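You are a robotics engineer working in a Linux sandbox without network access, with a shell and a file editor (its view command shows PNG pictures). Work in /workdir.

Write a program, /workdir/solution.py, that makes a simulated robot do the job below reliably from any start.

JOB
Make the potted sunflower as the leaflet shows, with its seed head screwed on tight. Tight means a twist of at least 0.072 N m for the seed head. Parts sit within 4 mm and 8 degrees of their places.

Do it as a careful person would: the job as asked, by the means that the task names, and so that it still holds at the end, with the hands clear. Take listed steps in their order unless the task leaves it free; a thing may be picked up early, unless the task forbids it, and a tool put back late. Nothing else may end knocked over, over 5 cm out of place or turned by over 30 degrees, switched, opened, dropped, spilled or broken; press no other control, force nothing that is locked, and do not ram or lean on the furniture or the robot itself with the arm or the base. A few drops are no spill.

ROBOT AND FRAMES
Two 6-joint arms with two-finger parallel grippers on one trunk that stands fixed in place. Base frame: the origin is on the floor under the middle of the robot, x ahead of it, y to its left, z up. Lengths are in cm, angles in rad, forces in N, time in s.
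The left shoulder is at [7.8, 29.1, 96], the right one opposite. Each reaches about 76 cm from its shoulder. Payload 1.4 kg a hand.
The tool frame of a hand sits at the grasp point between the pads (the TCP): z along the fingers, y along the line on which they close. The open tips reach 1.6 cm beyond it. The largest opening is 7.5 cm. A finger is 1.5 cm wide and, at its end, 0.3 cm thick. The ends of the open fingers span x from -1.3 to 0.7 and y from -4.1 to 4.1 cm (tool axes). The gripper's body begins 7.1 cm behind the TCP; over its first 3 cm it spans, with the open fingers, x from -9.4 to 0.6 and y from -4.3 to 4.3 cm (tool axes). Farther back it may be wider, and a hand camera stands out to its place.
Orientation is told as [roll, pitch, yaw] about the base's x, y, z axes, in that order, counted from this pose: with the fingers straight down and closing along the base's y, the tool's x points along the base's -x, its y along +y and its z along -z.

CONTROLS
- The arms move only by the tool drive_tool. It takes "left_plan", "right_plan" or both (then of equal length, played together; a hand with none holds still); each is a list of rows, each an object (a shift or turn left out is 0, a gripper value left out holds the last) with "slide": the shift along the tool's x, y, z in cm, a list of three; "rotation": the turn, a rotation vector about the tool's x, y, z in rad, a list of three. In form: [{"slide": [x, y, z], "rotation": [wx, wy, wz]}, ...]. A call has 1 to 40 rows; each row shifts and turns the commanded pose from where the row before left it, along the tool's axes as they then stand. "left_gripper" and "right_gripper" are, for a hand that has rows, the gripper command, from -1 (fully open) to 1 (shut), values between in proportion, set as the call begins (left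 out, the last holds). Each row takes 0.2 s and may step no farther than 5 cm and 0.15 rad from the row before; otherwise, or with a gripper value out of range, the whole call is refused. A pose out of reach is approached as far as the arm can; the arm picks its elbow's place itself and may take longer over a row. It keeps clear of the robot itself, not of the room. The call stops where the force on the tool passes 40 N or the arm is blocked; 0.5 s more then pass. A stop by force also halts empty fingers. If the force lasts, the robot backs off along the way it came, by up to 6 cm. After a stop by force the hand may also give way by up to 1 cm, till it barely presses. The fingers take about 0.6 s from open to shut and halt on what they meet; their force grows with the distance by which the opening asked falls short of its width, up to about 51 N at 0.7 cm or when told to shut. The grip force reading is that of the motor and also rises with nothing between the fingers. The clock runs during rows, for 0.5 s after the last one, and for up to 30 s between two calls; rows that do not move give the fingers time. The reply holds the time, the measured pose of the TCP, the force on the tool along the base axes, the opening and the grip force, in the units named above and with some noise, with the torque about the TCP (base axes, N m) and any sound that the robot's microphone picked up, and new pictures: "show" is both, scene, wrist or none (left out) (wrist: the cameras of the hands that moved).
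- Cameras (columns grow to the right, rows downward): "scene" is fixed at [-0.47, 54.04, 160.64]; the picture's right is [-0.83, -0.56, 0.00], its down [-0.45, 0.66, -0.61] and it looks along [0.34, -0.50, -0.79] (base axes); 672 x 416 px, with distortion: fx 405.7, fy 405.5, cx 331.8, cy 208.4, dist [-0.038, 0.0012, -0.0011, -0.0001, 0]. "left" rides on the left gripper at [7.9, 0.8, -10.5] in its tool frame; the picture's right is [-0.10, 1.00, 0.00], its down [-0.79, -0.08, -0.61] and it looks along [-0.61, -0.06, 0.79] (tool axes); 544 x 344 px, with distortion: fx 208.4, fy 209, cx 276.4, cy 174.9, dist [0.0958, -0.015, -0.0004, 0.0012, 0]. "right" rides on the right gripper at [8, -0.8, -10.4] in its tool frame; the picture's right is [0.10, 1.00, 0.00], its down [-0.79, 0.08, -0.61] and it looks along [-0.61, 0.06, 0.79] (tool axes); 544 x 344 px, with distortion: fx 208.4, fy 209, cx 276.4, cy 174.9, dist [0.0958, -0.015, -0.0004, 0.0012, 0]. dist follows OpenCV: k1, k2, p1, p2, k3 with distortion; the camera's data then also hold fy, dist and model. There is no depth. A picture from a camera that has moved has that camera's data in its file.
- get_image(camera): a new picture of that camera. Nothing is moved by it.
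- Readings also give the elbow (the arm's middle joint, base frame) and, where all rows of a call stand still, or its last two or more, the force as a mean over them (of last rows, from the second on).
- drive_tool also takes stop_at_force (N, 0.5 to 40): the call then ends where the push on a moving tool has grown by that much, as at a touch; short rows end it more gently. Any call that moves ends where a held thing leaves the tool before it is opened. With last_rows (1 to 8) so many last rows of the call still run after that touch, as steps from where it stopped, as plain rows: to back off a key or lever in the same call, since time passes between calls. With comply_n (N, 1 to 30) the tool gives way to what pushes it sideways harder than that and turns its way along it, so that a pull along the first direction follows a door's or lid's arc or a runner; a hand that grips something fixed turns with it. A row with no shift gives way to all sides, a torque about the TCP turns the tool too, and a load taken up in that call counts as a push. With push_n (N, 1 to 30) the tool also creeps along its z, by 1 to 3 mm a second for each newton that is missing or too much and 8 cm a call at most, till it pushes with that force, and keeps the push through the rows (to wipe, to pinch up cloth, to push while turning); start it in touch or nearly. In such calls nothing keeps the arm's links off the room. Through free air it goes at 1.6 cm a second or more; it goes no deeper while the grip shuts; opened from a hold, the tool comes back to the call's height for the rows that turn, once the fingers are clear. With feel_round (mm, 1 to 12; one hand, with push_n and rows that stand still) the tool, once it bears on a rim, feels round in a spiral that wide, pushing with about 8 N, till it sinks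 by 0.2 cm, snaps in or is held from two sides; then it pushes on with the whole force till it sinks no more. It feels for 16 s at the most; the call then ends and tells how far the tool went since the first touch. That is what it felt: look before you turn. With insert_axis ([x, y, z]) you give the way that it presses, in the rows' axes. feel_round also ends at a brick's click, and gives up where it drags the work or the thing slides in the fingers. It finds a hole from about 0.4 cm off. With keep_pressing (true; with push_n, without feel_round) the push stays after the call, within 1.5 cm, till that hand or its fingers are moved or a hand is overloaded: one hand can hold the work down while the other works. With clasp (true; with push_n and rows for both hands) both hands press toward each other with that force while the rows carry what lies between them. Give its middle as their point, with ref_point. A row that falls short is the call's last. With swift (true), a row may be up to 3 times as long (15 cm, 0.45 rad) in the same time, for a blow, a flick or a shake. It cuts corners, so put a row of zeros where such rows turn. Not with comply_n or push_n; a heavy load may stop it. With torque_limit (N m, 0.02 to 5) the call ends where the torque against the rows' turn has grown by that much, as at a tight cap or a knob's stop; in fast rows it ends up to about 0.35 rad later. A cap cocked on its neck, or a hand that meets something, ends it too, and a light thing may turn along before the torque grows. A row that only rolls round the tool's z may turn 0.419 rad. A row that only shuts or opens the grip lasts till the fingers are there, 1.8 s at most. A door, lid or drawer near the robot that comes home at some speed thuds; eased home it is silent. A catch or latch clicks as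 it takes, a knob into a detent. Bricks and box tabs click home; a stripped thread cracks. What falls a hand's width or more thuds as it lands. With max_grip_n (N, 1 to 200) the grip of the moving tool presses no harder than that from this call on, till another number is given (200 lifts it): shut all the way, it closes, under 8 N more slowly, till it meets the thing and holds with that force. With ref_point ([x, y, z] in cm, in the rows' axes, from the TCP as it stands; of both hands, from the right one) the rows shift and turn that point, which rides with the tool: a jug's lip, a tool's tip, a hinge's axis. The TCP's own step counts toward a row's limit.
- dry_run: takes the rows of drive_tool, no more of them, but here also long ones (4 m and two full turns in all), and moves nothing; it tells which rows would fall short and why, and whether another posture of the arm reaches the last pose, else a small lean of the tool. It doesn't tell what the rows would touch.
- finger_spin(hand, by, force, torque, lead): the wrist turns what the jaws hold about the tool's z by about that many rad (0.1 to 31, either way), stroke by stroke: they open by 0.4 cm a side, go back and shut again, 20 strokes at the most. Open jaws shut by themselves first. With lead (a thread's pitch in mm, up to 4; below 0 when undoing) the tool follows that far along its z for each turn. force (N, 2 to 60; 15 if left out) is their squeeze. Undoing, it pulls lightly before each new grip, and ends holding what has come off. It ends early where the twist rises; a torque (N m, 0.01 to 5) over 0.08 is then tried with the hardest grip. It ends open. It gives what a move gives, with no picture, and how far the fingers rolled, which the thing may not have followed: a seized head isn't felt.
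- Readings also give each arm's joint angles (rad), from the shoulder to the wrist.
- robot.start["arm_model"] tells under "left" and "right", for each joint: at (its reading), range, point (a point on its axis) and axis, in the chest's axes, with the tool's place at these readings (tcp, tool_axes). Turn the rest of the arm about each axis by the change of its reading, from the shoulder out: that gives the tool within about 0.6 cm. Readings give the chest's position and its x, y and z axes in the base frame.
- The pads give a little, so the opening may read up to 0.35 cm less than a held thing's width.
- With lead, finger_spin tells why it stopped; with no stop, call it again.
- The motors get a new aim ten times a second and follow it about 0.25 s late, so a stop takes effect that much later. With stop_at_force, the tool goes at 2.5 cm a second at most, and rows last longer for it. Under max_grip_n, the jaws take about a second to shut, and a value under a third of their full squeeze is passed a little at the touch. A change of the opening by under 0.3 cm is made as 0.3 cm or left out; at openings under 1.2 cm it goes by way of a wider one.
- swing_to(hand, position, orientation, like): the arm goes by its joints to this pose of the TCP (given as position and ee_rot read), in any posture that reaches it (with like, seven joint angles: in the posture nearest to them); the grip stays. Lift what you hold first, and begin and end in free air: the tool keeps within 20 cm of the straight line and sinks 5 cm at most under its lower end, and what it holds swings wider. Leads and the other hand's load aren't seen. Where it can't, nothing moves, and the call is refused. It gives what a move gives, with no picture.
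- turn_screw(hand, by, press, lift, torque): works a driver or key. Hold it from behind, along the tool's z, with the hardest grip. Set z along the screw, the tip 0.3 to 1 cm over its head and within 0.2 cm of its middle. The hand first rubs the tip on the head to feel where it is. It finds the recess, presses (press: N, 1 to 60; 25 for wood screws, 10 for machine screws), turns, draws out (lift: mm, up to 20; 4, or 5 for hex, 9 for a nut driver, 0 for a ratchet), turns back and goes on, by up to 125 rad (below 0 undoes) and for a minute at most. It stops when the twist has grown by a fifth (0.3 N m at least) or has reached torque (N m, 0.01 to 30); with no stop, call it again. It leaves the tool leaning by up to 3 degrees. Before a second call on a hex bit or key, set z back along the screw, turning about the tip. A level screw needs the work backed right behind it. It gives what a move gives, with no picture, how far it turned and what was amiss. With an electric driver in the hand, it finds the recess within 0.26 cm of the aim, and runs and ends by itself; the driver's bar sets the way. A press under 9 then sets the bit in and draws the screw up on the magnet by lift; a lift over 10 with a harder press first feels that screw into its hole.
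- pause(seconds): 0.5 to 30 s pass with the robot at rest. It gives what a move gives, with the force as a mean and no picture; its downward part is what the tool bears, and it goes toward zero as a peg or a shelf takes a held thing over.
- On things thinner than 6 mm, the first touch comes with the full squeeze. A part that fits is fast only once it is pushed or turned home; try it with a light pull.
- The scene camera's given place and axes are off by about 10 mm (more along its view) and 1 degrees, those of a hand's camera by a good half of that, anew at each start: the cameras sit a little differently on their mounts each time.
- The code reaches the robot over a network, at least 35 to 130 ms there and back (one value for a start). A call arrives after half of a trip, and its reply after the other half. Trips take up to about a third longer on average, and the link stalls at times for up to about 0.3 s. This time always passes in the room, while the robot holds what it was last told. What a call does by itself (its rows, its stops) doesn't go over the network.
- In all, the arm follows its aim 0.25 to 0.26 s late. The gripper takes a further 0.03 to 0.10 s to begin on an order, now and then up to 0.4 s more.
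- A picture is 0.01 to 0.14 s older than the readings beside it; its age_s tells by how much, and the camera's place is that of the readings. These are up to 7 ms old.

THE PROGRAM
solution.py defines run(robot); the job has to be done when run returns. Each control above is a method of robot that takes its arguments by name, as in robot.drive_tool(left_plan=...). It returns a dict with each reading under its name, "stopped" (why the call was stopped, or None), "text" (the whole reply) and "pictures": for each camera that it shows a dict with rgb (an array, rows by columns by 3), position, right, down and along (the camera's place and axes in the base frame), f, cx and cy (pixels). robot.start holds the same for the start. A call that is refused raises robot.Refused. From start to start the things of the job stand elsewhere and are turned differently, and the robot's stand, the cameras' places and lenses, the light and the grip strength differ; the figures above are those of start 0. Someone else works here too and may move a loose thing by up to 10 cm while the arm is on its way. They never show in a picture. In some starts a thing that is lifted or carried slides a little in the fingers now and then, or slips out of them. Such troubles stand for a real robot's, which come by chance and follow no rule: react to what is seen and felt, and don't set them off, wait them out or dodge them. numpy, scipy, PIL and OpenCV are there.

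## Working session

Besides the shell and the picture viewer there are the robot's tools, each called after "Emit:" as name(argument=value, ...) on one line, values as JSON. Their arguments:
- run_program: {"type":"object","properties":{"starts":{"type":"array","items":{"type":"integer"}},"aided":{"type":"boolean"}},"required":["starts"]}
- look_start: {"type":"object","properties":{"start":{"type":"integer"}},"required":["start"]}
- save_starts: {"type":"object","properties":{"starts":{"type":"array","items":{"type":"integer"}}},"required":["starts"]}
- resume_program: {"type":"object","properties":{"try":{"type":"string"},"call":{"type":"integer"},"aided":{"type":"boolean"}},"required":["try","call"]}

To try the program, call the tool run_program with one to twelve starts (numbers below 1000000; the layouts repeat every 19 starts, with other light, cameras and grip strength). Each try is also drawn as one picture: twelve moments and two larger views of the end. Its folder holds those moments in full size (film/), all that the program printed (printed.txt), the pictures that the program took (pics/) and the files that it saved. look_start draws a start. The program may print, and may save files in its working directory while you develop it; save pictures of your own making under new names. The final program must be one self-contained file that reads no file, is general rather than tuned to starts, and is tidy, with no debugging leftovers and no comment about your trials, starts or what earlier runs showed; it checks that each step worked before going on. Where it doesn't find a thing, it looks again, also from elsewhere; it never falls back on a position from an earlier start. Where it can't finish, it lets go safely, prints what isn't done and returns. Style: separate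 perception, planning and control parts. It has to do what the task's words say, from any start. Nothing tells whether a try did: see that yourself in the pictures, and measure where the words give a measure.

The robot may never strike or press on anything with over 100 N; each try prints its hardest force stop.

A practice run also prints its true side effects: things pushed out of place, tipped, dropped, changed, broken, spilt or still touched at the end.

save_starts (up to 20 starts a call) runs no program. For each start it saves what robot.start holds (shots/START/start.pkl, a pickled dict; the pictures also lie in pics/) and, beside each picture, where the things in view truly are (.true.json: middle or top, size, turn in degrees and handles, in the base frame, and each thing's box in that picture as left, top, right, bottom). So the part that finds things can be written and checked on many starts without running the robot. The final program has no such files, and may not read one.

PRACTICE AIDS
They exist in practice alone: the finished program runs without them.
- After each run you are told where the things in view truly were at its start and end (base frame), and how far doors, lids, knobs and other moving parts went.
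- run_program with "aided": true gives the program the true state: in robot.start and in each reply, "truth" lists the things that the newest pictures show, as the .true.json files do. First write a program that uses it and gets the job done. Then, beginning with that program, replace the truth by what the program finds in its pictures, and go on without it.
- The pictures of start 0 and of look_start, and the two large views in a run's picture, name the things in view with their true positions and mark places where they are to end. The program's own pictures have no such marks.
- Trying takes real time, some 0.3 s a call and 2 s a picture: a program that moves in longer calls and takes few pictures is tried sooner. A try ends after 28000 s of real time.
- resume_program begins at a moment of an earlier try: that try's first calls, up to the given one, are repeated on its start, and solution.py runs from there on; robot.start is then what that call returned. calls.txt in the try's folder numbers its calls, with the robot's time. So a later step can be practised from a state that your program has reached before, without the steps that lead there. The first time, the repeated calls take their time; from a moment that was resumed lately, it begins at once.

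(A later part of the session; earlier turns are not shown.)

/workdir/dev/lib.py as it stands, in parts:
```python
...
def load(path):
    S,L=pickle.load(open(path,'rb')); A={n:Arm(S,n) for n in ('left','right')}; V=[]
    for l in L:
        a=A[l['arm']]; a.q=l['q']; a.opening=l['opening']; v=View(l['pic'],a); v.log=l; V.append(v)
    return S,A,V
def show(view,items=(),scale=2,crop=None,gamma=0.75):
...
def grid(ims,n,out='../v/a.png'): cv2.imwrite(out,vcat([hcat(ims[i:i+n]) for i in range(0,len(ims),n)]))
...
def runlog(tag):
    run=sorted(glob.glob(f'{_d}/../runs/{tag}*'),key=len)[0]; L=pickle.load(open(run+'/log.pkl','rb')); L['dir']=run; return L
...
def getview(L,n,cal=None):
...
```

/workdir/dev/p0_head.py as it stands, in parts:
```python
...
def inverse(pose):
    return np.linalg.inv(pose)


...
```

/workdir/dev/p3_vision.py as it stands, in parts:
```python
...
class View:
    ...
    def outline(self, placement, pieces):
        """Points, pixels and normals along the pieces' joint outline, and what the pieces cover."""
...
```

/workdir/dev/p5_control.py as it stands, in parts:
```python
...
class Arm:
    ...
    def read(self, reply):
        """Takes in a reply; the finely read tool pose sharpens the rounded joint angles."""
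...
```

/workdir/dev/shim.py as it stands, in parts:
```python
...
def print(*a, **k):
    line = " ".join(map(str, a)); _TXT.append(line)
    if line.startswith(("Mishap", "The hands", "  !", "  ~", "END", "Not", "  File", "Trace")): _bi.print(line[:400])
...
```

Emit:
run_program(starts=[300,301,302,303,304,305,306,307], aided=true)

```text
start 300: the program ran to its end; ended at 897 s after 352 calls; force stops 0; side effects: none; picture: runs/044_start300/film.png
truly, at the start (base frame, cm): plaster-filled flower pot middle [51.1, -3.2, 79.4], turned -54.0 degrees; sunflower stem middle [40.3, -41.4, 85.6], turned -95.0 degrees; leaf pair middle [29.1, -42.5, 76.9], turned 164.0 degrees; calyx middle [45.3, 11.9, 76.4], turned -112.0 degrees; large petal ring middle [35.4, 34.4, 76.5], turned 147.0 degrees; small petal ring middle [45.0, -29.0, 76.6], turned 100.0 degrees; seed head middle [34.5, 8.2, 76.7], turned -46.0 degrees; petal board middle [37.3, 20.2, 75.7], turned -89.0 degrees; stem board middle [36.7, -32.1, 76.7], turned -95.0 degrees; green floral tape roll middle [56.0, 34.5, 75.6], turned -90.0 degrees; glue gun plug middle [25.8, -60.0, 60.0], turned -90.0 degrees
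truly, at the end (base frame, cm): plaster-filled flower pot middle [35.3, -6.2, 79.4], turned -55.0 degrees; sunflower stem middle [13.2, -10.8, 5.4], turned 130.0 degrees; leaf pair middle [29.1, -42.5, 76.9], turned 164.0 degrees; calyx middle [45.3, 11.9, 76.4], turned -112.0 degrees; large petal ring middle [35.4, 34.4, 76.5], turned 147.0 degrees; small petal ring middle [44.9, -28.3, 76.6], turned 41.0 degrees; seed head middle [34.5, 8.2, 76.7], turned -46.0 degrees; stem board middle [36.7, -32.1, 76.7], turned -95.0 degrees; petal board middle [37.3, 20.2, 75.7], turned -89.0 degrees; green floral tape roll middle [56.0, 34.5, 75.6], turned -90.0 degrees; spare glue stick middle [52.5, 47.0, 75.3], turned -86.0 degrees; pliers middle [59.8, 44.8, 75.8], turned -80.0 degrees
  ! TEST DROP stem 50 0.17 [ 41.29 -33.94  82.69]
Mishap: a part slipped out of the right hand.
  ~ 55 heard: thud
Mishap: the stem is nowhere to be seen.
Mishap: the stem is nowhere to be seen.
Mishap: the stem is nowhere to be seen.
Mishap: the stem is nowhere to be seen.
Mishap: the stem is nowhere to be seen.
Mishap: the stem is nowhere to be seen.
Mishap: the stem is nowhere to be seen.
END <run_path>.Trouble: it kept going wrong with the stem ['olution.py", line 2200, in run', 'ion.py", line 2093, in persist']
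END ['step 0 done: call 22 clock [28.1] cpu 11'] []

start 301: the program ran to its end; ended at 889 s after 352 calls; force stops 0; side effects: none; picture: runs/044_start301/film.png
truly, at the start (base frame, cm): plaster-filled flower pot middle [44.3, -3.9, 79.4], turned -163.0 degrees; sunflower stem middle [46.7, -36.8, 85.6], turned -84.0 degrees; leaf pair middle [38.9, -37.6, 76.9], turned 111.0 degrees; calyx middle [34.0, 11.6, 76.4], turned -174.0 degrees; large petal ring middle [34.7, 33.5, 76.6], turned -91.0 degrees; small petal ring middle [37.7, -21.4, 76.6], turned -177.0 degrees; seed head middle [27.5, 23.3, 76.7], turned 103.0 degrees; petal board middle [36.7, 19.7, 75.7], turned -85.0 degrees; stem board middle [41.3, -28.3, 76.7], turned -84.0 degrees; green floral tape roll middle [56.0, 34.5, 75.6], turned -90.0 degrees; sunflower leaflet middle [68.1, -4.4, 87.0], turned -84.0 degrees
truly, at the end (base frame, cm): plaster-filled flower pot middle [37.3, -3.8, 79.4], turned -165.0 degrees; sunflower stem middle [36.5, -35.0, 77.1], turned 90.0 degrees; leaf pair middle [40.5, -36.4, 77.1], turned 134.0 degrees; calyx middle [34.0, 11.6, 76.4], turned -174.0 degrees; large petal ring middle [34.7, 33.5, 76.6], turned -91.0 degrees; small petal ring middle [37.7, -21.4, 76.6], turned -177.0 degrees; seed head middle [27.5, 23.3, 76.7], turned 103.0 degrees; stem board middle [41.3, -28.3, 76.7], turned -84.0 degrees; petal board middle [36.7, 19.7, 75.7], turned -85.0 degrees; green floral tape roll middle [56.0, 34.5, 75.6], turned -90.0 degrees; spare glue stick middle [52.5, 47.0, 75.3], turned -86.0 degrees; pliers middle [59.8, 44.8, 75.8], turned -80.0 degrees
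  ! TEST DROP stem 50 0.11 [ 46.39 -32.24  81.46]
Mishap: a part slipped out of the right hand.
Mishap: the stem is nowhere to be seen.
Mishap: the stem is nowhere to be seen.
Mishap: the stem is nowhere to be seen.
Mishap: the stem is nowhere to be seen.
Mishap: the stem is nowhere to be seen.
Mishap: the stem is nowhere to be seen.
Mishap: the stem is nowhere to be seen.
END <run_path>.Trouble: it kept going wrong with the stem ['olution.py", line 2200, in run', 'ion.py", line 2093, in persist']
END ['step 0 done: call 22 clock [27.3] cpu 12'] []

start 302: the program ran to its end; ended at 891 s after 523 calls; force stops 0; side effects: none; picture: runs/044_start302/film.png
truly, at the start (base frame, cm): plaster-filled flower pot middle [61.9, 6.1, 79.4], turned 27.0 degrees; sunflower stem middle [52.6, -31.6, 85.6], turned -86.0 degrees; leaf pair middle [39.9, -31.3, 76.9], turned -102.0 degrees; calyx middle [37.8, 32.7, 76.2], turned 50.0 degrees; large petal ring middle [51.7, 38.1, 76.7], turned -164.0 degrees; small petal ring middle [53.3, -20.3, 76.6], turned 89.0 degrees; seed head middle [55.1, 22.7, 76.7], turned -17.0 degrees; petal board middle [47.7, 29.6, 75.7], turned -93.0 degrees; stem board middle [47.5, -23.0, 76.7], turned -86.0 degrees; glue gun plug middle [35.8, -50.0, 60.0], turned -90.0 degrees; green floral tape roll middle [66.0, 44.5, 75.6], turned -90.0 degrees
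truly, at the end (base frame, cm): plaster-filled flower pot middle [42.4, 0.2, 79.4], turned 31.0 degrees; sunflower stem middle [45.1, -14.8, 76.6], turned 136.0 degrees; leaf pair middle [39.9, -31.3, 76.9], turned -102.0 degrees; calyx middle [37.8, 32.7, 76.2], turned 50.0 degrees; large petal ring middle [51.7, 38.1, 76.7], turned -164.0 degrees; small petal ring middle [53.6, -18.8, 76.6], turned 90.0 degrees; seed head middle [55.1, 22.7, 76.7], turned -17.0 degrees; petal board middle [47.7, 29.6, 75.7], turned -93.0 degrees; stem board middle [47.5, -22.9, 76.7], turned -86.0 degrees
  ! TEST DROP stem 50 0.21 [ 49.18 -22.07  82.37]
Mishap: a part slipped out of the right hand.
Mishap: the plant, or what is held, is not where it should be.
Mishap: a pose is out of the right arm's reach.
Mishap: the plant, or what is held, is not where it should be.
Mishap: the plant, or what is held, is not where it should be.
Mishap: the plant, or what is held, is not where it should be.
Mishap: the plant, or what is held, is not where it should be.
Mishap: the plant, or what is held, is not where it should be.
END <run_path>.Trouble: it kept going wrong with the stem ['olution.py", line 2200, in run', 'ion.py", line 2093, in persist']
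END ['step 0 done: call 22 clock [27.1] cpu 11'] []

start 303: the program ran to its end; ended at 894 s after 352 calls; force stops 0; side effects: none; picture: runs/044_start303/film.png
truly, at the start (base frame, cm): plaster-filled flower pot middle [49.2, 1.8, 79.4], turned 170.0 degrees; sunflower stem middle [43.7, -33.1, 85.6], turned -82.0 degrees; leaf pair middle [32.4, -36.6, 76.9], turned -48.0 degrees; calyx middle [31.3, 10.5, 76.0], turned 29.0 degrees; large petal ring middle [35.1, 40.0, 76.4], turned 107.0 degrees; small petal ring middle [47.5, -15.3, 76.3], turned -68.0 degrees; seed head middle [31.6, 22.6, 76.7], turned 24.0 degrees; petal board middle [37.3, 25.4, 75.7], turned -91.0 degrees; stem board middle [38.0, -24.9, 76.7], turned -82.0 degrees; green floral tape roll middle [56.0, 39.5, 75.6], turned -90.0 degrees; glue gun plug middle [25.8, -55.0, 60.0], turned -90.0 degrees
truly, at the end (base frame, cm): plaster-filled flower pot middle [40.6, -0.1, 79.4], turned 170.0 degrees; sunflower stem middle [42.1, 0.5, 84.4], turned -56.0 degrees; leaf pair middle [32.4, -36.6, 76.9], turned -48.0 degrees; calyx middle [31.3, 10.5, 76.0], turned 29.0 degrees; large petal ring middle [35.1, 40.0, 76.4], turned 107.0 degrees; small petal ring middle [47.5, -15.3, 76.3], turned -68.0 degrees; seed head middle [31.6, 22.6, 76.7], turned 24.0 degrees; stem board middle [38.0, -24.9, 76.7], turned -82.0 degrees; petal board middle [37.3, 25.4, 75.7], turned -91.0 degrees; green floral tape roll middle [56.0, 39.5, 75.6], turned -90.0 degrees; spare glue stick middle [52.5, 52.0, 75.3], turned -86.0 degrees
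  ! TEST DROP stem 50 0.11 [ 43.74 -28.56  81.49]
Mishap: a part slipped out of the right hand.
Mishap: the stem is nowhere to be seen.
Mishap: the stem is nowhere to be seen.
Mishap: the stem is nowhere to be seen.
Mishap: the stem is nowhere to be seen.
Mishap: the stem is nowhere to be seen.
Mishap: the stem is nowhere to be seen.
Mishap: the stem is nowhere to be seen.
END <run_path>.Trouble: it kept going wrong with the stem ['olution.py", line 2200, in run', 'ion.py", line 2093, in persist']
END ['step 0 done: call 22 clock [27.1] cpu 11'] []

start 304: the program ran to its end; ended at 868 s after 338 calls; force stops 0; side effects: none; picture: runs/044_start304/film.png
truly, at the start (base frame, cm): plaster-filled flower pot middle [53.8, 5.6, 79.4], turned 78.0 degrees; sunflower stem middle [49.2, -27.7, 85.6], turned -81.0 degrees; leaf pair middle [41.5, -31.4, 76.9], turned -75.0 degrees; calyx middle [46.3, 27.9, 76.4], turned -73.0 degrees; large petal ring middle [33.9, 37.7, 76.6], turned 8.0 degrees; small petal ring middle [42.6, -14.9, 76.6], turned 26.0 degrees; seed head middle [33.6, 19.9, 76.7], turned 76.0 degrees; petal board middle [40.9, 30.8, 75.7], turned -92.0 degrees; stem board middle [43.3, -19.5, 76.7], turned -81.0 degrees; glue gun plug middle [30.8, -50.0, 60.0], turned -90.0 degrees; green floral tape roll middle [61.0, 44.5, 75.6], turned -90.0 degrees
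truly, at the end (base frame, cm): plaster-filled flower pot middle [39.8, 1.7, 79.4], turned 80.0 degrees; sunflower stem middle [41.0, 2.6, 84.4], turned -48.0 degrees; leaf pair middle [41.5, -31.4, 76.9], turned -75.0 degrees; calyx middle [46.3, 27.9, 76.4], turned -73.0 degrees; large petal ring middle [33.9, 37.7, 76.6], turned 8.0 degrees; small petal ring middle [36.2, -8.9, 76.6], turned 79.0 degrees; seed head middle [33.6, 19.9, 76.7], turned 76.0 degrees; petal board middle [40.9, 30.8, 75.7], turned -92.0 degrees; stem board middle [43.3, -19.5, 76.7], turned -81.0 degrees; green floral tape roll middle [61.0, 44.5, 75.6], turned -90.0 degrees
  ! TEST DROP stem 50 0.14 [ 47.98 -22.45  81.39]
Mishap: a part slipped out of the right hand.
Mishap: the stem is nowhere to be seen.
Mishap: the stem is nowhere to be seen.
Mishap: the stem is nowhere to be seen.
Mishap: the stem is nowhere to be seen.
Mishap: the stem is nowhere to be seen.
Mishap: the stem is nowhere to be seen.
Mishap: the stem is nowhere to be seen.
END <run_path>.Trouble: it kept going wrong with the stem ['olution.py", line 2200, in run', 'ion.py", line 2093, in persist']
END ['step 0 done: call 22 clock [28.4] cpu 11'] []

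start 305: the program ran to its end; ended at 442 s after 170 calls; force stops 0; side effects: none; picture: runs/044_start305/film.png
truly, at the start (base frame, cm): plaster-filled flower pot middle [55.5, 7.5, 79.4], turned 14.0 degrees; leaf pair middle [39.2, -27.3, 76.7], turned -59.0 degrees; calyx middle [37.2, 34.0, 76.2], turned 30.0 degrees; large petal ring middle [50.3, 32.1, 76.7], turned 103.0 degrees; small petal ring middle [53.9, -18.3, 76.6], turned 0.0 degrees; seed head middle [37.2, 18.7, 76.6], turned -43.0 degrees; petal board middle [47.3, 30.4, 75.7], turned -90.0 degrees; glue gun plug middle [35.8, -50.0, 60.0], turned -90.0 degrees; stem board middle [49.1, -16.3, 76.7], turned -87.0 degrees
truly, at the end (base frame, cm): plaster-filled flower pot middle [42.9, 4.7, 79.4], turned 15.0 degrees; sunflower stem middle [59.4, -14.1, 76.9], turned -77.0 degrees; leaf pair middle [39.2, -27.3, 76.7], turned -59.0 degrees; calyx middle [37.2, 34.0, 76.2], turned 30.0 degrees; large petal ring middle [50.3, 32.1, 76.7], turned 103.0 degrees; small petal ring middle [55.2, -17.7, 77.1], turned -2.0 degrees; seed head middle [37.2, 18.7, 76.6], turned -43.0 degrees; petal board middle [47.3, 30.4, 75.7], turned -90.0 degrees; stem board middle [49.1, -16.3, 76.7], turned -87.0 degrees
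  ! TEST DROP stem 50 0.21 [ 50.3  -16.91  81.2 ]
Mishap: a part slipped out of the right hand.
Mishap: neither hand can take the stem to its seat.
Mishap: neither hand can take the stem to its seat.
Mishap: neither hand can take the stem to its seat.
Mishap: neither hand can take the stem to its seat.
Mishap: neither hand can take the stem to its seat.
Mishap: neither hand can take the stem to its seat.
Mishap: neither hand can take the stem to its seat.
END <run_path>.Trouble: it kept going wrong with the stem ['olution.py", line 2200, in run', 'ion.py", line 2093, in persist']
END ['step 0 done: call 22 clock [27.2] cpu 11'] []

start 306: the program ran to its end; ended at 1016 s after 632 calls; force stops 0; side effects: none; picture: runs/044_start306/film.png
truly, at the start (base frame, cm): plaster-filled flower pot middle [42.7, -10.3, 79.4], turned -105.0 degrees; sunflower stem middle [37.7, -43.9, 85.6], turned -102.0 degrees; leaf pair middle [27.6, -27.8, 76.9], turned 61.0 degrees; calyx middle [37.1, 10.6, 76.4], turned -87.0 degrees; large petal ring middle [34.5, 30.5, 76.6], turned -123.0 degrees; small petal ring middle [42.2, -36.3, 76.6], turned 1.0 degrees; seed head middle [27.9, 3.7, 76.4], turned -139.0 degrees; petal board middle [32.2, 18.9, 75.7], turned -87.0 degrees; stem board middle [35.1, -34.2, 76.7], turned -102.0 degrees; green floral tape roll middle [51.0, 29.5, 75.6], turned -90.0 degrees; glue gun plug middle [20.8, -65.0, 60.0], turned -90.0 degrees; tan rubber band middle [60.1, -60.1, 75.1]; sunflower leaflet middle [63.3, -9.9, 87.0], turned -86.0 degrees
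truly, at the end (base frame, cm): plaster-filled flower pot middle [34.4, -6.2, 79.4], turned -104.0 degrees; sunflower stem middle [41.0, -25.7, 76.6], turned -65.0 degrees; leaf pair middle [27.6, -27.7, 76.9], turned 61.0 degrees; calyx middle [37.1, 10.6, 76.4], turned -87.0 degrees; large petal ring middle [34.5, 30.5, 76.6], turned -123.0 degrees; small petal ring middle [42.7, -36.0, 76.6], turned 4.0 degrees; seed head middle [27.9, 3.7, 76.4], turned -139.0 degrees; stem board middle [35.1, -34.2, 76.7], turned -102.0 degrees; petal board middle [32.2, 18.9, 75.7], turned -87.0 degrees; spare glue stick middle [47.5, 42.0, 75.3], turned -86.0 degrees; green floral tape roll middle [51.0, 29.5, 75.6], turned -90.0 degrees; pliers middle [54.8, 39.8, 75.8], turned -80.0 degrees
  ! TEST DROP stem 50 0.12 [ 37.43 -38.97  81.78]
Mishap: a part slipped out of the right hand.
Mishap: a pose is out of the right arm's reach.
Mishap: a pose is out of the right arm's reach.
Mishap: the plant, or what is held, is not where it should be.
Mishap: a pose is out of the right arm's reach.
Mishap: the stem could not be carried to its seat as it was held.
Mishap: a pose is out of the right arm's reach.
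Mishap: the plant, or what is held, is not where it should be.
END <run_path>.Trouble: it kept going wrong with the stem ['olution.py", line 2200, in run', 'ion.py", line 2093, in persist']
END ['step 0 done: call 22 clock [28.7] cpu 9'] []

start 307: the program ran to its end; ended at 894 s after 352 calls; force stops 0; side effects: none; picture: runs/044_start307/film.png
truly, at the start (base frame, cm): plaster-filled flower pot middle [50.0, -3.7, 79.4], turned 121.0 degrees; sunflower stem middle [48.1, -41.5, 85.6], turned -100.0 degrees; leaf pair middle [38.6, -22.7, 76.9], turned -123.0 degrees; calyx middle [48.7, 16.0, 76.4], turned -82.0 degrees; large petal ring middle [35.3, 31.3, 76.6], turned -159.0 degrees; small petal ring middle [52.9, -28.2, 76.6], turned 168.0 degrees; seed head middle [35.2, 17.4, 76.7], turned 108.0 degrees; petal board middle [43.1, 23.8, 75.7], turned -82.0 degrees; stem board middle [45.3, -31.8, 76.7], turned -100.0 degrees; glue gun plug middle [30.8, -60.0, 60.0], turned -90.0 degrees; green floral tape roll middle [61.0, 34.5, 75.6], turned -90.0 degrees
truly, at the end (base frame, cm): plaster-filled flower pot middle [40.8, 0.2, 79.4], turned 122.0 degrees; leaf pair middle [38.6, -22.7, 76.9], turned -123.0 degrees; calyx middle [48.7, 16.0, 76.4], turned -82.0 degrees; large petal ring middle [35.3, 31.3, 76.6], turned -159.0 degrees; small petal ring middle [52.5, -27.9, 76.6], turned 107.0 degrees; seed head middle [35.2, 17.4, 76.7], turned 108.0 degrees; petal board middle [43.1, 23.8, 75.7], turned -82.0 degrees; stem board middle [45.3, -31.8, 76.7], turned -100.0 degrees; spare glue stick middle [57.5, 47.0, 75.3], turned -86.0 degrees; green floral tape roll middle [61.0, 34.5, 75.6], turned -90.0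 degrees
  ! TEST DROP stem 50 0.12 [ 49.07 -34.65  82.54]
Mishap: a part slipped out of the right hand.
  ~ 55 heard: thud
Mishap: the stem is nowhere to be seen.
Mishap: the stem is nowhere to be seen.
Mishap: the stem is nowhere to be seen.
Mishap: the stem is nowhere to be seen.
Mishap: the stem is nowhere to be seen.
Mishap: the stem is nowhere to be seen.
Mishap: the stem is nowhere to be seen.
END <run_path>.Trouble: it kept going wrong with the stem ['olution.py", line 2200, in run', 'ion.py", line 2093, in persist']
END ['step 0 done: call 22 clock [28.3] cpu 11'] []
```

```bash
cd /workdir/runs; for s in 302 306; do echo == $s; sed -n '/TEST DROP/,$p' 044_start$s/out.txt | grep -v "^search\|^  File\|^    " | cut -c1-110 | head -48; done; for d in 039_* 033_*; do echo $d $(grep -c "TEST DROP" $d/out.txt) $(grep "TEST DROP" $d/out.txt | awk '{print $4}') $(grep "^step" $d/out.txt | tail -1 | cut -c1-12); done; cat /tmp/v.py
```

```text
== 302
  ! TEST DROP stem 50 0.21 [ 49.18 -22.07  82.37]
Mishap: a part slipped out of the right hand.
aside stem right -inf 0.8787068265171858 [ 39.28 -20.05  76.6 ] [ 0.77  0.64 -0.  ]
line 77 [1.05 0.83] 4.86 [-0.01  0.06  0.01]
line 79 [-1.06  0.11] 1.03 [-0.   -0.04 -0.  ]
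line 81 [0.22 0.03] 0.63 [ 0.01 -0.04  0.  ]
line 83 [-0.31 -0.07] 0.55 [ 0.01 -0.03 -0.  ]
line 86 [-0.1   0.03] 0.6 [ 0.03 -0.04 -0.  ]
line 89 [-0.05  0.03] 0.61 [ 0.04 -0.04 -0.01]
line 92 [0.26 0.09] 0.34 [ 0.05 -0.03 -0.  ]
  pick 7 [-0.03 -0.16  0.34] [0.2 0.1 0. ]
  corner [ 0.24 -0.07 10.91] 0.96
take stem right 5.0 1.3
line 107 [1.86 0.81] 5.27 [-0.05  0.03 -0.01]
line 109 [-0.77 -0.23] 0.71 [ 0.02 -0.01 -0.01]
line 111 [1.22 0.43] 1.69 [ 0.07 -0.07 -0.  ]
line 113 [0.28 0.07] 2.02 [ 0.02 -0.01 -0.  ]
line 116 [0.27 0.06] 0.95 [ 0.03 -0.04 -0.  ]
line 118 [-0.21 -0.14] 0.38 [ 0.03 -0.03 -0.  ]
line 121 [-0.13 -0.08] 0.38 [ 0.03 -0.03 -0.  ]
  pick 7 [-0.11 -0.51  0.14] [-1.9  0.2  0.3]
  corner [0.11 0.03 5.97] 1.58
  wide 131 0.0 0.0
Mishap: the plant, or what is held, is not where it should be.
line 148 [0.78 1.49] 2.42 [ 0.08 -0.12  0.01]
line 151 [0.12 0.17] 1.27 [ 0.02 -0.02 -0.01]
line 154 [0.08 0.21] 0.75 [ 0.02 -0.02 -0.01]
line 160 [ 0.18 -0.01] 0.81 [ 0.02 -0.02 -0.03]
line 167 [0.05 0.12] 0.88 [ 0.01 -0.02 -0.02]
line 173 [0.03 0.09] 0.91 [ 0.01 -0.02 -0.02]
dip 2.500000000000001 [0.03 0.03 2.41] [-3.  -1.8  3.9]
line 181 [-0.07  0.02] 0.76 [ 0.01 -0.02  0.08]
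line 184 [-0.03  0.18] 0.82 [0.01 0.   0.01]
line 192 [-0.02  0.13] 0.93 [ 0.01 -0.   -0.01]
line 199 [ 0.09 -0.01] 0.93 [ 0.01 -0.   -0.02]
dip 2.500000000000001 [0.1  0.06 2.44] [-0.5 -2.5  2.9]
  wide 206 0.48 0.5
line 206 [ 0.15 -0.2 ] 0.63 [ 0.02 -0.01 -0.21]
line 209 [ 0.02 -0.18] 1.49 [-0.02  0.   -0.01]
  wide 212 0.51 0.62
line 212 [ 0.01 -0.14] 0.73 [-0.01 -0.01 -0.03]
line 216 [-0.01 -0.02] 0.6 [-0.01 -0.01 -0.03]
dip 2.500000000000001 [-0.01  0.02  2.58] [-2.8 -2.4  4. ]
line 223 [0.01 0.01] 0.42 [ 0.01 -0.01  0.32]
line 226 [-0.1   0.37] 0.81 [-0.    0.01  0.02]
line 233 [-0.04  0.23] 0.93 [-0.01  0.02  0.01]
line 238 [0.1  0.04] 1.03 [-0.01  0.02 -0.  ]
dip 2.500000000000001 [0.01 0.03 2.26] [0.5 0.  2.7]
== 306
  ! TEST DROP stem 50 0.12 [ 37.43 -38.97  81.78]
Mishap: a part slipped out of the right hand.
aside stem right -inf -0.8336545913076647 [ 29.64 -36.02  76.6 ] [0.55 0.84 0.  ]
line 77 [ 1.93 -0.27] 4.5 [ 0.01  0.04 -0.  ]
line 79 [-2.94  1.04] 0.54 [0. 0. 0.]
line 81 [ 2.33 -0.65] 2.98 [0.02 0.05 0.01]
Mishap: a pose is out of the right arm's reach.
aside stem right -inf 2.0461223348249726 [ 32.42 -33.54  76.6 ] [0.77 0.64 0.  ]
line 105 [ 1.01 -0.26] 3.65 [ 0.02 -0.01 -0.02]
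line 107 [-0.29 -0.03] 1.16 [0.01 0.02 0.  ]
line 111 [-0.11  0.14] 1.03 [0.01 0.02 0.01]
line 115 [-0.1   0.06] 1.04 [0.01 0.03 0.01]
  pick 4 [-0.05  0.    0.09] [-0.2  0.5  1. ]
  corner [ 0.36 -0.03 10.85] 0.98
take stem right 4.5 1.3
line 130 [ 3.13 -0.63] 4.99 [-0.04  0.07  0.14]
line side 132 [-0.46 -0.72  1.22]
line side 134 [0.32 0.24 1.41]
line side 136 [0.03 0.17 0.34]
line side 138 [-0.01  0.17  0.63]
  pick 5 [-0.07  0.04  0.16] [-2.  -1.7  3.5]
  corner [0.15 0.04 5.59] 1.57
line 147 [0.26 0.73] 2.5 [ 0.07 -0.03 -0.01]
line 150 [-0.24  0.  ] 1.3 [0.01 0.01 0.  ]
line 153 [-0.14 -0.1 ] 0.79 [ 0.02  0.   -0.01]
line 162 [-0.18  0.02] 0.49 [ 0.03 -0.01 -0.  ]
line 169 [ 0.04 -0.06] 0.5 [ 0.03 -0.01 -0.01]
dip 2.500000000000001 [-0.03  0.11  2.39] [-1.9 -4.   5.2]
line 175 [-0.21 -0.2 ] 0.58 [0.02 0.01 0.07]
line 178 [-0.03 -0.2 ] 1.54 [-0.01  0.01  0.  ]
line 181 [ 0.14 -0.22] 0.55 [ 0.01 -0.03 -0.01]
line 186 [-0.12  0.02] 0.27 [ 0.03 -0.03  0.01]
  wide 189 0.55 0.55
line 189 [ 0.07 -0.02] 0.27 [ 0.02 -0.04  0.  ]
  wide 193 0.51 0.54
dip 2.500000000000001 [-0.07  0.21  2.29] [-1.9 -4.5  6. ]
line 200 [-0.04 -0.12] 0.62 [ 0.   -0.03 -0.22]
line 203 [0.48 0.2 ] 0.87 [ 0.01 -0.03 -0.01]
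  wide 206 0.54 0.56
line 206 [-0.18 -0.02] 1.24 [-0.   -0.01  0.01]
line 209 [-0.23 -0.09] 0.76 [-0.   -0.01  0.01]
line 215 [-0.11 -0.04] 0.58 [-0.   -0.03  0.01]
dip 2.500000000000001 [-0.05  0.1   2.47] [-3.5 -2.6  4.6]
line 222 [ 0.   -0.05] 0.43 [ 0.02 -0.04  0.33]
  wide 225 0.51 0.5
line 225 [-0.43  0.03] 1.06 [0.03 0.02 0.01]
line 232 [-0.21  0.08] 0.93 [0.03 0.   0.01]
line 236 [0.02 0.05] 1.01 [ 0.03 -0.   -0.01]
039_start60 1 stem step 1 done:
039_start63 1 stem step 1 done:
039_start65 1 stem step 1 done:
039_start68 1 stem step 1 done:
039_start70 1 stem step 0 done:
033_start57 3 leaf calyx large step 3 done:
033_start60 1 stem step 0 done:
033_start62 0 step 8 done:
033_start63 1 stem step 0 done:
exec(open('/workdir/dev/lib.py').read())
import sys
L=runlog(sys.argv[1]); a,b=int(sys.argv[2]),int(sys.argv[3]); st=int(sys.argv[4]) if len(sys.argv)>4 else 1
ims=[]
for e in [e for e in L['views'] if a<=e['n']<=b][::st]:
    v=getview(L,e['n']); im=show(v,[],1); cv2.putText(im,'%d %s'%(e['n'],e['arm']),(5,20),0,0.6,(255,255,255),2); ims.append(im)
    print(e['n'],e['arm'],{k[:9]:(t['centre'],t['yaw'],t.get('tilt')) for k,t in e['truth'].items() if t['call']>=e['n']-1 and k in NAMES and k in sys.argv[5:] })
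grid(ims[:9],3)
```

```bash
cd /workdir/dev; grep -h -A22 "def read_foot" bak6/p*.py bak5/p*.py | head -26; grep -h -A2 "^STEM_FOOT" bak6/p*.py; grep -h "^foot" ../runs/03*/out.txt | head -12; python3 /tmp/v.py 044_start302 128 215 3 "sunflower stem" "plaster-filled flower pot" | cut -c1-140 | head -9; cat lib.py | head -40
```

```text
    def read_foot(self, arm):
        """Sees how the held stem's square foot is turned; tells whether that is other than was thought."""
        views, stem = list(self.sight(pot=POT_HOLE).values()), self.scene.carried(arm)
        tries = [measure(STEM_FOOT, views, stem @ upright(0.0, yaw), doubt(0.1, 0.15, 0.003, 0.1), (3, 2, 2))
                 for yaw in np.arange(6) * np.pi / 12]
        best = max(tries, key=lambda sighting: sighting.support)
        print("foot", [round(t.support, 2) for t in tries], [round(yaw_of(inverse(stem) @ t.pose), 2) for t in tries])  # dbg
        if best.support < tries[0].support + 0.12:
            return False
        self.scene.held[arm] = STEM, inverse(arm.pose) @ stem @ upright(0.0, yaw_of(inverse(stem) @ best.pose))
        return True

    def plant_stem(self, arm):
        """Sets the stem's square foot into the pot's hole, and works it down to the bottom."""
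        lead_in = entry_height(STEM) - 0.3
        if self.height_of(arm, STEM) > lead_in - 0.4:
            if self.read_foot(arm):
                self.rest(self.body.other(arm))
                self.present(arm, STEM)
            self.enter(arm, STEM, lead_in, 0.09)
        twists, before = [0.0, 0.09, -0.18, 0.27, -0.36, 0.47, -0.58, 0.29], np.inf
        while twists:
            height = self.height_of(arm, STEM)
--
    def read_foot(self, arm):
        """Sees how the held stem's square foot is turned; tells whether that is other than was thought."""
STEM_FOOT = Kind("foot", [Contour(STEM.contours[2].pieces, "green")], 4, ())
BARE_STEM = Kind("bare stem", [Contour(STEM.pieces + [lathed((0.7, 0), (0.7, 3))], "green")], 0, ())
FALLEN = frame(turn([0, np.pi / 2, 0]), [-7.2, 0.0, 0.8])  # a stem that lies along x
foot [np.float64(0.8), np.float64(0.78), np.float64(0.51), np.float64(0.51), np.float64(0.39), np.float64(0.79)] [np.float64(0.05), np.float64(0.09), np.float64(0.48), np.float64(0.52), np.float64(1.16), np.float64(1.61)]
foot [np.float64(0.76), np.float64(0.69), np.float64(0.72), np.float64(0.68), np.float64(0.56), np.float64(0.76)] [np.float64(-0.15), np.float64(0.27), np.float64(0.57), np.float64(0.64), np.float64(1.23), np.float64(1.38)]
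foot [np.float64(0.74), np.float64(0.74), np.float64(0.6), np.float64(0.4), np.float64(0.3), np.float64(0.74)] [np.float64(0.11), np.float64(0.08), np.float64(0.28), np.float64(0.78), np.float64(1.18), np.float64(1.62)]
foot [np.float64(0.79), np.float64(0.77), np.float64(0.76), np.float64(0.68), np.float64(0.71), np.float64(0.72)] [np.float64(0.16), np.float64(0.22), np.float64(0.28), np.float64(0.93), np.float64(1.0), np.float64(1.3)]
foot [np.float64(0.77), np.float64(0.51), np.float64(0.74), np.float64(0.73), np.float64(0.76), np.float64(0.76)] [np.float64(-0.19), np.float64(0.19), np.float64(0.63), np.float64(0.67), np.float64(1.31), np.float64(1.35)]
foot [np.float64(0.77), np.float64(0.8), np.float64(0.74), np.float64(0.74), np.float64(0.41), np.float64(0.61)] [np.float64(0.14), np.float64(0.19), np.float64(0.53), np.float64(0.56), np.float64(1.0), np.float64(1.56)]
foot [np.float64(0.78), np.float64(0.77), np.float64(0.52), np.float64(0.64), np.float64(0.63), np.float64(0.77)] [np.float64(0.16), np.float64(0.18), np.float64(0.47), np.float64(0.77), np.float64(0.83), np.float64(1.64)]
foot [np.float64(0.72), np.float64(0.77), np.float64(0.78), np.float64(0.57), np.float64(0.72), np.float64(0.74)] [np.float64(-0.12), np.float64(0.41), np.float64(0.47), np.float64(0.89), np.float64(1.16), np.float64(1.23)]
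foot [np.float64(0.73), np.float64(0.72), np.float64(0.7), np.float64(0.7), np.float64(0.7), np.float64(0.72)] [np.float64(0.03), np.float64(0.37), np.float64(0.43), np.float64(1.06), np.float64(1.11), np.float64(1.18)]
foot [np.float64(0.73), np.float64(0.74), np.float64(0.41), np.float64(0.39), np.float64(0.5), np.float64(0.63)] [np.float64(0.05), np.float64(0.05), np.float64(0.49), np.float64(0.86), np.float64(1.29), np.float64(1.44)]
foot [np.float64(0.78), np.float64(0.73), np.float64(0.71), np.float64(0.7), np.float64(0.75), np.float64(0.75)] [np.float64(-0.16), np.float64(0.41), np.float64(0.47), np.float64(0.5), np.float64(1.22), np.float64(1.25)]
foot [np.float64(0.77), np.float64(0.73), np.float64(0.76), np.float64(0.75), np.float64(0.77), np.float64(0.78)] [np.float64(-0.24), np.float64(0.47), np.float64(0.54), np.float64(0.58), np.float64(1.21), np.float64(1.26)]
130 left {'plaster-f': ([42.4, 0.2, 79.4], 31.0, 0), 'sunflower': ([43.1, 0.1, 97.1], -167.0, 6)}
138 left {'plaster-f': ([42.4, 0.2, 79.4], 31.0, 0), 'sunflower': ([30.2, -33.3, 102.9], 140.0, 62)}
147 left {'plaster-f': ([42.4, 0.2, 79.4], 31.0, 0), 'sunflower': ([43.2, 0.0, 95.3], -165.0, 8)}
151 right {'plaster-f': ([42.4, 0.2, 79.4], 31.0, 0), 'sunflower': ([42.7, 0.4, 94.1], -165.0, 1)}
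159 left {'plaster-f': ([42.4, 0.2, 79.4], 31.0, 0), 'sunflower': ([42.6, 0.6, 93.6], -164.0, 2)}
167 right {'plaster-f': ([42.4, 0.2, 79.4], 31.0, 0), 'sunflower': ([42.7, 0.5, 93.7], -165.0, 2)}
176 left {'plaster-f': ([42.4, 0.2, 79.4], 31.0, 0), 'sunflower': ([42.7, 0.5, 92.7], -165.0, 2)}
181 right {'plaster-f': ([42.4, 0.2, 79.4], 31.0, 0), 'sunflower': ([42.8, 0.5, 93.6], -165.0, 1)}
191 left {'plaster-f': ([42.4, 0.2, 79.4], 31.0, 0), 'sunflower': ([42.5, 0.4, 93.8], -160.0, 1)}
import os,pickle,glob,json,time
from scipy.optimize import least_squares
_d='/workdir/dev'
for _f in sorted(glob.glob(_d+'/p[0-9]_*.py')):
    if 'tmp' not in _f: exec(compile(open(_f).read(),_f,'exec'))
np.set_printoptions(precision=3,suppress=True,linewidth=170)
def load(path):
    S,L=pickle.load(open(path,'rb')); A={n:Arm(S,n) for n in ('left','right')}; V=[]
    for l in L:
        a=A[l['arm']]; a.q=l['q']; a.opening=l['opening']; v=View(l['pic'],a); v.log=l; V.append(v)
    return S,A,V
def show(view,items=(),scale=2,crop=None,gamma=0.75):
    "items: (pixels,colour)"
    im=(255*np.clip(view.rgb[...,::-1],0,1)**gamma).astype(np.uint8)
    x0,y0,x1,y1=crop or (0,0,im.shape[1],im.shape[0]); x0=max(int(x0),0); y0=max(int(y0),0)
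    im=im[y0:int(y1),x0:int(x1)]
    if im.size==0: return np.zeros((10,10,3),np.uint8)
    im=cv2.resize(im,None,fx=scale,fy=scale,interpolation=cv2.INTER_CUBIC)
    for px,c in items:
        for p in px:
            if np.all(np.abs(p)<5000): cv2.circle(im,tuple(np.int32(((p-[x0,y0]+0.5)*scale-0.5)*8)),8,c,-1,cv2.LINE_AA,3)
    return im[::-1,::-1].copy()
def hcat(ims):
    H=max(i.shape[0] for i in ims); return np.hstack([cv2.copyMakeBorder(i,0,H-i.shape[0],0,3,0) for i in ims])
def vcat(ims):
    W=max(i.shape[1] for i in ims); return np.vstack([cv2.copyMakeBorder(i,0,3,0,W-i.shape[1],0) for i in ims])
def grid(ims,n,out='../v/a.png'): cv2.imwrite(out,vcat([hcat(ims[i:i+n]) for i in range(0,len(ims),n)]))
def nudged_own(P,x): return P@frame(turn(x[3:6]),x[:3])
def hulldist(view,placement,pieces,px):
    "signed pixel distance of points to the union"
    best=np.full(len(px),1e9)
    for piece in pieces:
        p=view.pixels(apply(placement,piece)); loc=apply(placement,piece); fl=loc[:,:2]/loc[:,2:]
        o=cv2.convexHull(np.float32(fl*200),returnPoints=False)[:,0]; h=fl[o]*200; s=np.roll(h,-1,0)-h; n=unit(s)@[[0,-1],[1,0]]
        best=np.minimum(best,(px@n.T-np.sum(h*n,1)).max(1))
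    return best
def undist(view,px):
    K=np.array([[view.focal[0],0,view.centre[0]],[0,view.focal[1],view.centre[1]],[0,0,1]])
    return cv2.undistortPoints(px[:,None].astype(float),K,view.distortion)[:,0]*200
NAMES={'plaster-filled flower pot':POT,'sunflower stem':STEM,'leaf pair':LEAVES,'calyx':CALYX,'large petal ring':LARGE_RING,'small petal ring':SMALL_RING,'seed head':SEED_HEAD}
```

View /workdir/v/a.png

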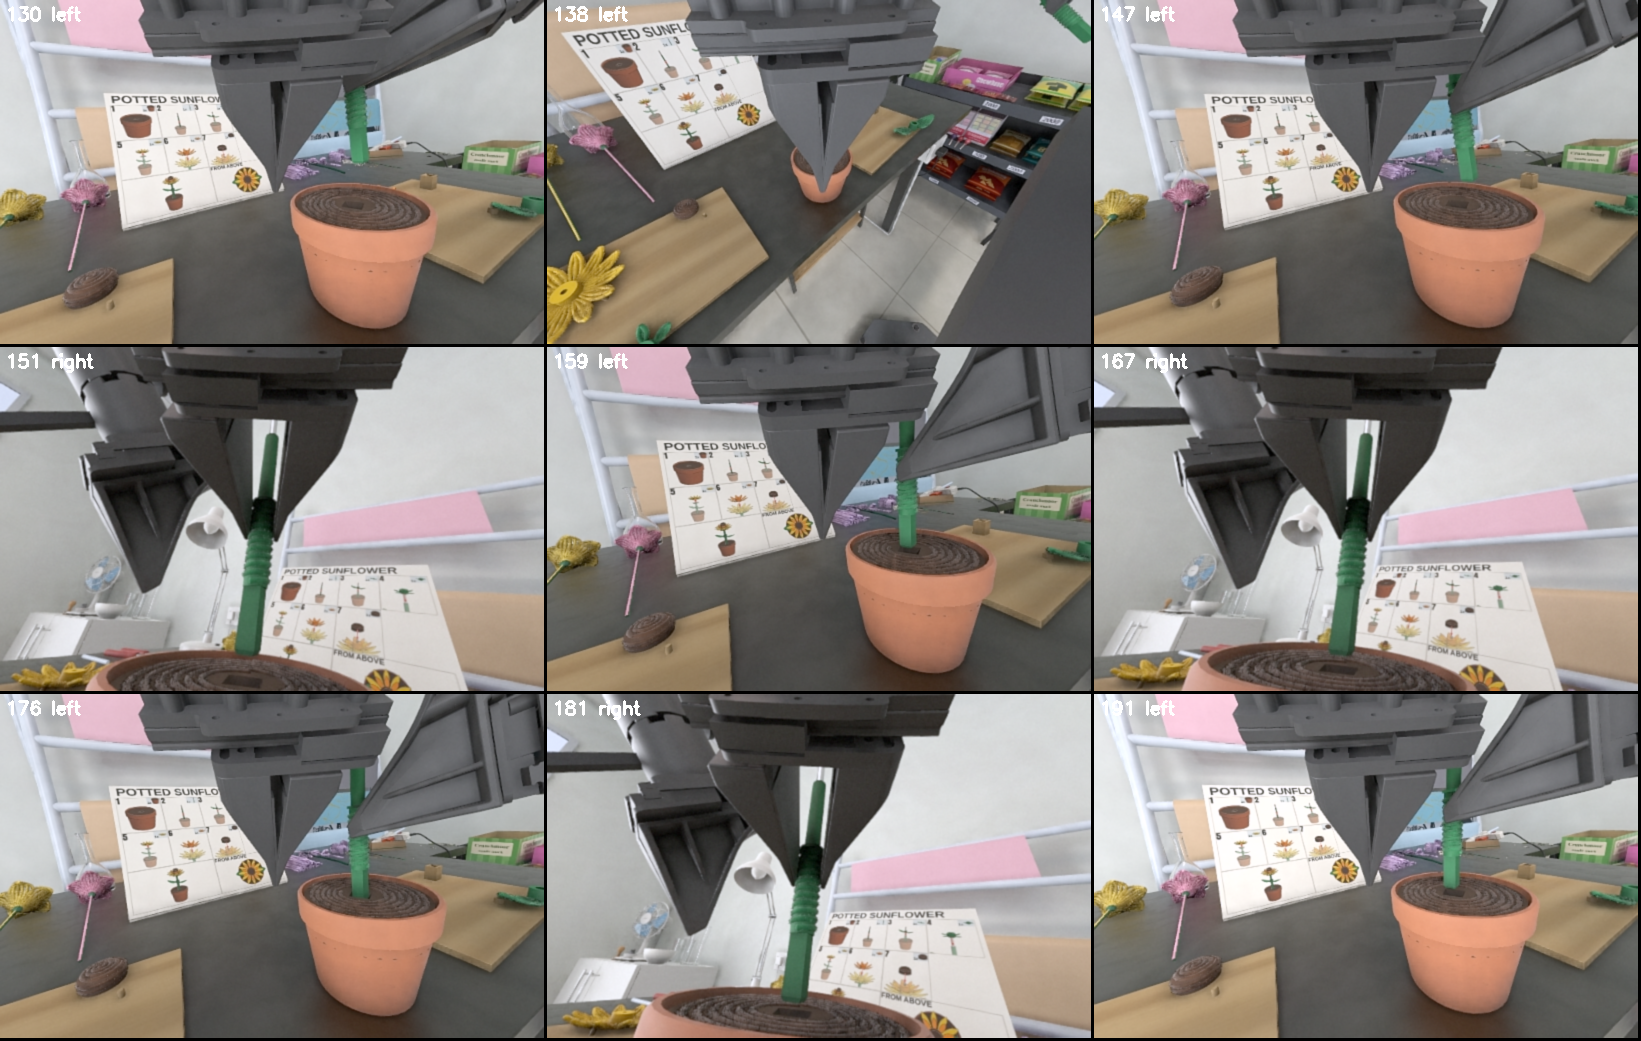

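```bash
cd /workdir/dev; cat > /tmp/f.py <<'E'
import pickle,sys,glob,numpy as np
for tag in sys.argv[1:]:
    L=pickle.load(open(glob.glob('/workdir/runs/'+tag+'*')[0]+'/log.pkl','rb'))
    last=None
    for f in L['fits']:
        if 'POT_HOLE' in f['per'] or 'POT' in f['per']:
            if len(f['views'])==2 and len(f['per'])>1:
                sup=min(min(a/max(b,25) for a,b in v) if k.startswith('POT') else sum(a for a,b in v)/max(25,sum(b for a,b in v)) for k,v in f['per'].items())
                if sup<0.45 and f['at']!=last: print(tag,f['at'],f['per']); last=f['at']
E
python3 /tmp/f.py 044_start302 044_start306 | cut -c1-130 | head -24; sed -n '/TEST DROP/,$p' ../runs/044_start301/out.txt | grep "^search fallen" | sort | uniq -c | sort -k9 -r | head -8;  grep -h "^dip\|^stem\|Mishap" ../runs/044_start306/out.txt | cut -c1-70 | head -30
```

```text
044_start302 131 {'POT_HOLE': [(187, 203), (0, 18)], 'STEM': [(20, 29), (47, 78)]}
044_start302 280 {'POT_HOLE': [(171, 197), (56, 134)], 'STEM': [(23, 34), (43, 73)]}
044_start302 283 {'POT_HOLE': [(173, 198), (51, 133)], 'STEM': [(27, 34), (44, 75)]}
044_start302 399 {'POT_HOLE': [(185, 201), (15, 126)], 'STEM': [(24, 39), (43, 77)]}
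044_start302 416 {'POT_HOLE': [(191, 201), (34, 123)], 'STEM': [(24, 36), (42, 79)]}
044_start302 433 {'POT_HOLE': [(194, 202), (33, 125)], 'STEM': [(24, 36), (45, 77)]}
044_start302 470 {'POT_HOLE': [(189, 204), (49, 121)], 'STEM': [(22, 36), (11, 90)]}
044_start302 473 {'POT_HOLE': [(183, 202), (57, 131)], 'STEM': [(21, 40), (37, 71)]}
044_start302 496 {'POT_HOLE': [(181, 200), (31, 138)], 'STEM': [(25, 37), (34, 63)]}
044_start302 513 {'POT_HOLE': [(184, 203), (37, 100)], 'STEM': [(18, 36), (38, 74)]}
044_start306 243 {'POT_HOLE': [(172, 196), (89, 136)], 'STEM': [(21, 40), (27, 72)]}
044_start306 346 {'POT_HOLE': [(171, 196), (41, 160)], 'STEM': [(23, 41), (28, 53)]}
044_start306 363 {'POT_HOLE': [(165, 198), (50, 112)], 'STEM': [(24, 30), (21, 56)]}
044_start306 454 {'POT_HOLE': [(161, 198), (38, 152)], 'STEM': [(26, 36), (24, 56)]}
044_start306 595 {'POT_HOLE': [(177, 195), (19, 136)], 'STEM': [(18, 32), (35, 56)]}
044_start306 622 {'POT_HOLE': [(176, 198), (3, 154)], 'STEM': [(0, 36), (35, 58)]}
      1 search fallen stem [ 46.7 -42.1  76. ] 1.53 0.33
      2 search fallen stem [ 39.9 -34.6  76.7] 1.66 0.3
      1 search fallen stem [ 35.4 -31.8  77.3] 1.65 0.34
      1 search fallen stem [ 35.7 -32.   77.1] 1.63 0.33
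      1 search fallen stem [ 35.6 -31.6  76.9] 1.61 0.34
      2 search fallen stem [ 35.3 -31.9  77.3] 1.61 0.3
      1 search fallen stem [ 36.4 -31.9  76.8] 1.61 0.3
      3 search fallen stem [ 35.4 -31.9  77.3] 1.6 0.31
Mishap: a part slipped out of the right hand.
Mishap: a pose is out of the right arm's reach.
dip 2.500000000000001 [-0.03  0.11  2.39] [-1.9 -4.   5.2]
dip 2.500000000000001 [-0.07  0.21  2.29] [-1.9 -4.5  6. ]
dip 2.500000000000001 [-0.05  0.1   2.47] [-3.5 -2.6  4.6]
dip 2.500000000000001 [-0.52  0.27  0.84] [-1.  -2.8  5.9]
Mishap: a pose is out of the right arm's reach.
dip 2.500000000000001 [-0.04  0.1   2.37] [-3.1 -5.   6.4]
dip 2.500000000000001 [-0.05  0.11  2.3 ] [-1.7 -3.9  6.3]
dip 2.500000000000001 [-0.03  0.11  2.44] [-2.4 -3.2  5.5]
Mishap: the plant, or what is held, is not where it should be.
Mishap: a pose is out of the right arm's reach.
Mishap: the stem could not be carried to its seat as it was held.
dip 2.500000000000001 [-0.04  0.16  2.35] [-0.8 -3.1  4.3]
dip 2.500000000000001 [-0.07  0.34  2.47] [-1.3 -2.5  4.5]
dip 2.500000000000001 [-0.01  0.14  2.44] [-2.3 -3.4  5.2]
dip 2.500000000000001 [-0.25  0.24  2.31] [-0.6 -2.   5.2]
Mishap: a pose is out of the right arm's reach.
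dip 2.500000000000001 [ 0.66 -0.28  3.11] [-0.8 -1.   5.3]
Mishap: the plant, or what is held, is not where it should be.
```

```bash
cd /workdir/dev; cat > /tmp/o.py <<'E'
exec(open('/workdir/dev/lib.py').read())
import sys
ims=[]
for spec in sys.argv[1:]:
    tag,n=spec.split(':'); L=runlog(tag); f=[f for f in L['fits'] if f['at']==int(n)][0]
    for k,vn in enumerate(f['views']):
        v=getview(L,vn); items=[]
        for cam,things,col in ((f['cameras'][k],f['things'],(255,0,0)),(f['cams'][k],f['found'],(0,255,255))):
            for name,(P,_,_) in things.items():
                for c in globals()[name].contours: items.append((v.outline(inverse(cam)@P,c.pieces)[1][::2],col))
        im=show(v,items,1); cv2.putText(im,'%s %d'%(tag[-3:],vn),(5,20),0,0.6,(255,255,255),2); ims.append(im)
    e=[e for e in L['views'] if e['n']==f['views'][-1]][0]
    print(spec,{k[:9]:(t['centre'],t['yaw'],t.get('tilt')) for k,t in e['truth'].items() if k in ('sunflower stem','plaster-filled flower pot')})
grid([cv2.resize(i,None,fx=.75,fy=.75,interpolation=cv2.INTER_AREA) for i in ims],4)
E
python3 /tmp/o.py 044_start302:280 044_start302:399 044_start306:243 044_start306:346
```

```text
044_start302:280 {'plaster-f': ([42.4, 0.2, 79.4], 31.0, 0), 'sunflower': ([42.8, 0.4, 93.1], -179.0, 2)}
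044_start302:399 {'plaster-f': ([42.4, 0.2, 79.4], 31.0, 0), 'sunflower': ([43.1, 0.6, 95.2], -168.0, 11)}
044_start306:243 {'plaster-f': ([34.3, -6.3, 79.4], -104.0, 0), 'sunflower': ([34.8, -6.2, 94.8], -16.0, 2)}
044_start306:346 {'plaster-f': ([34.3, -6.2, 79.4], -104.0, 0), 'sunflower': ([34.7, -6.1, 93.3], -37.0, 1)}
```

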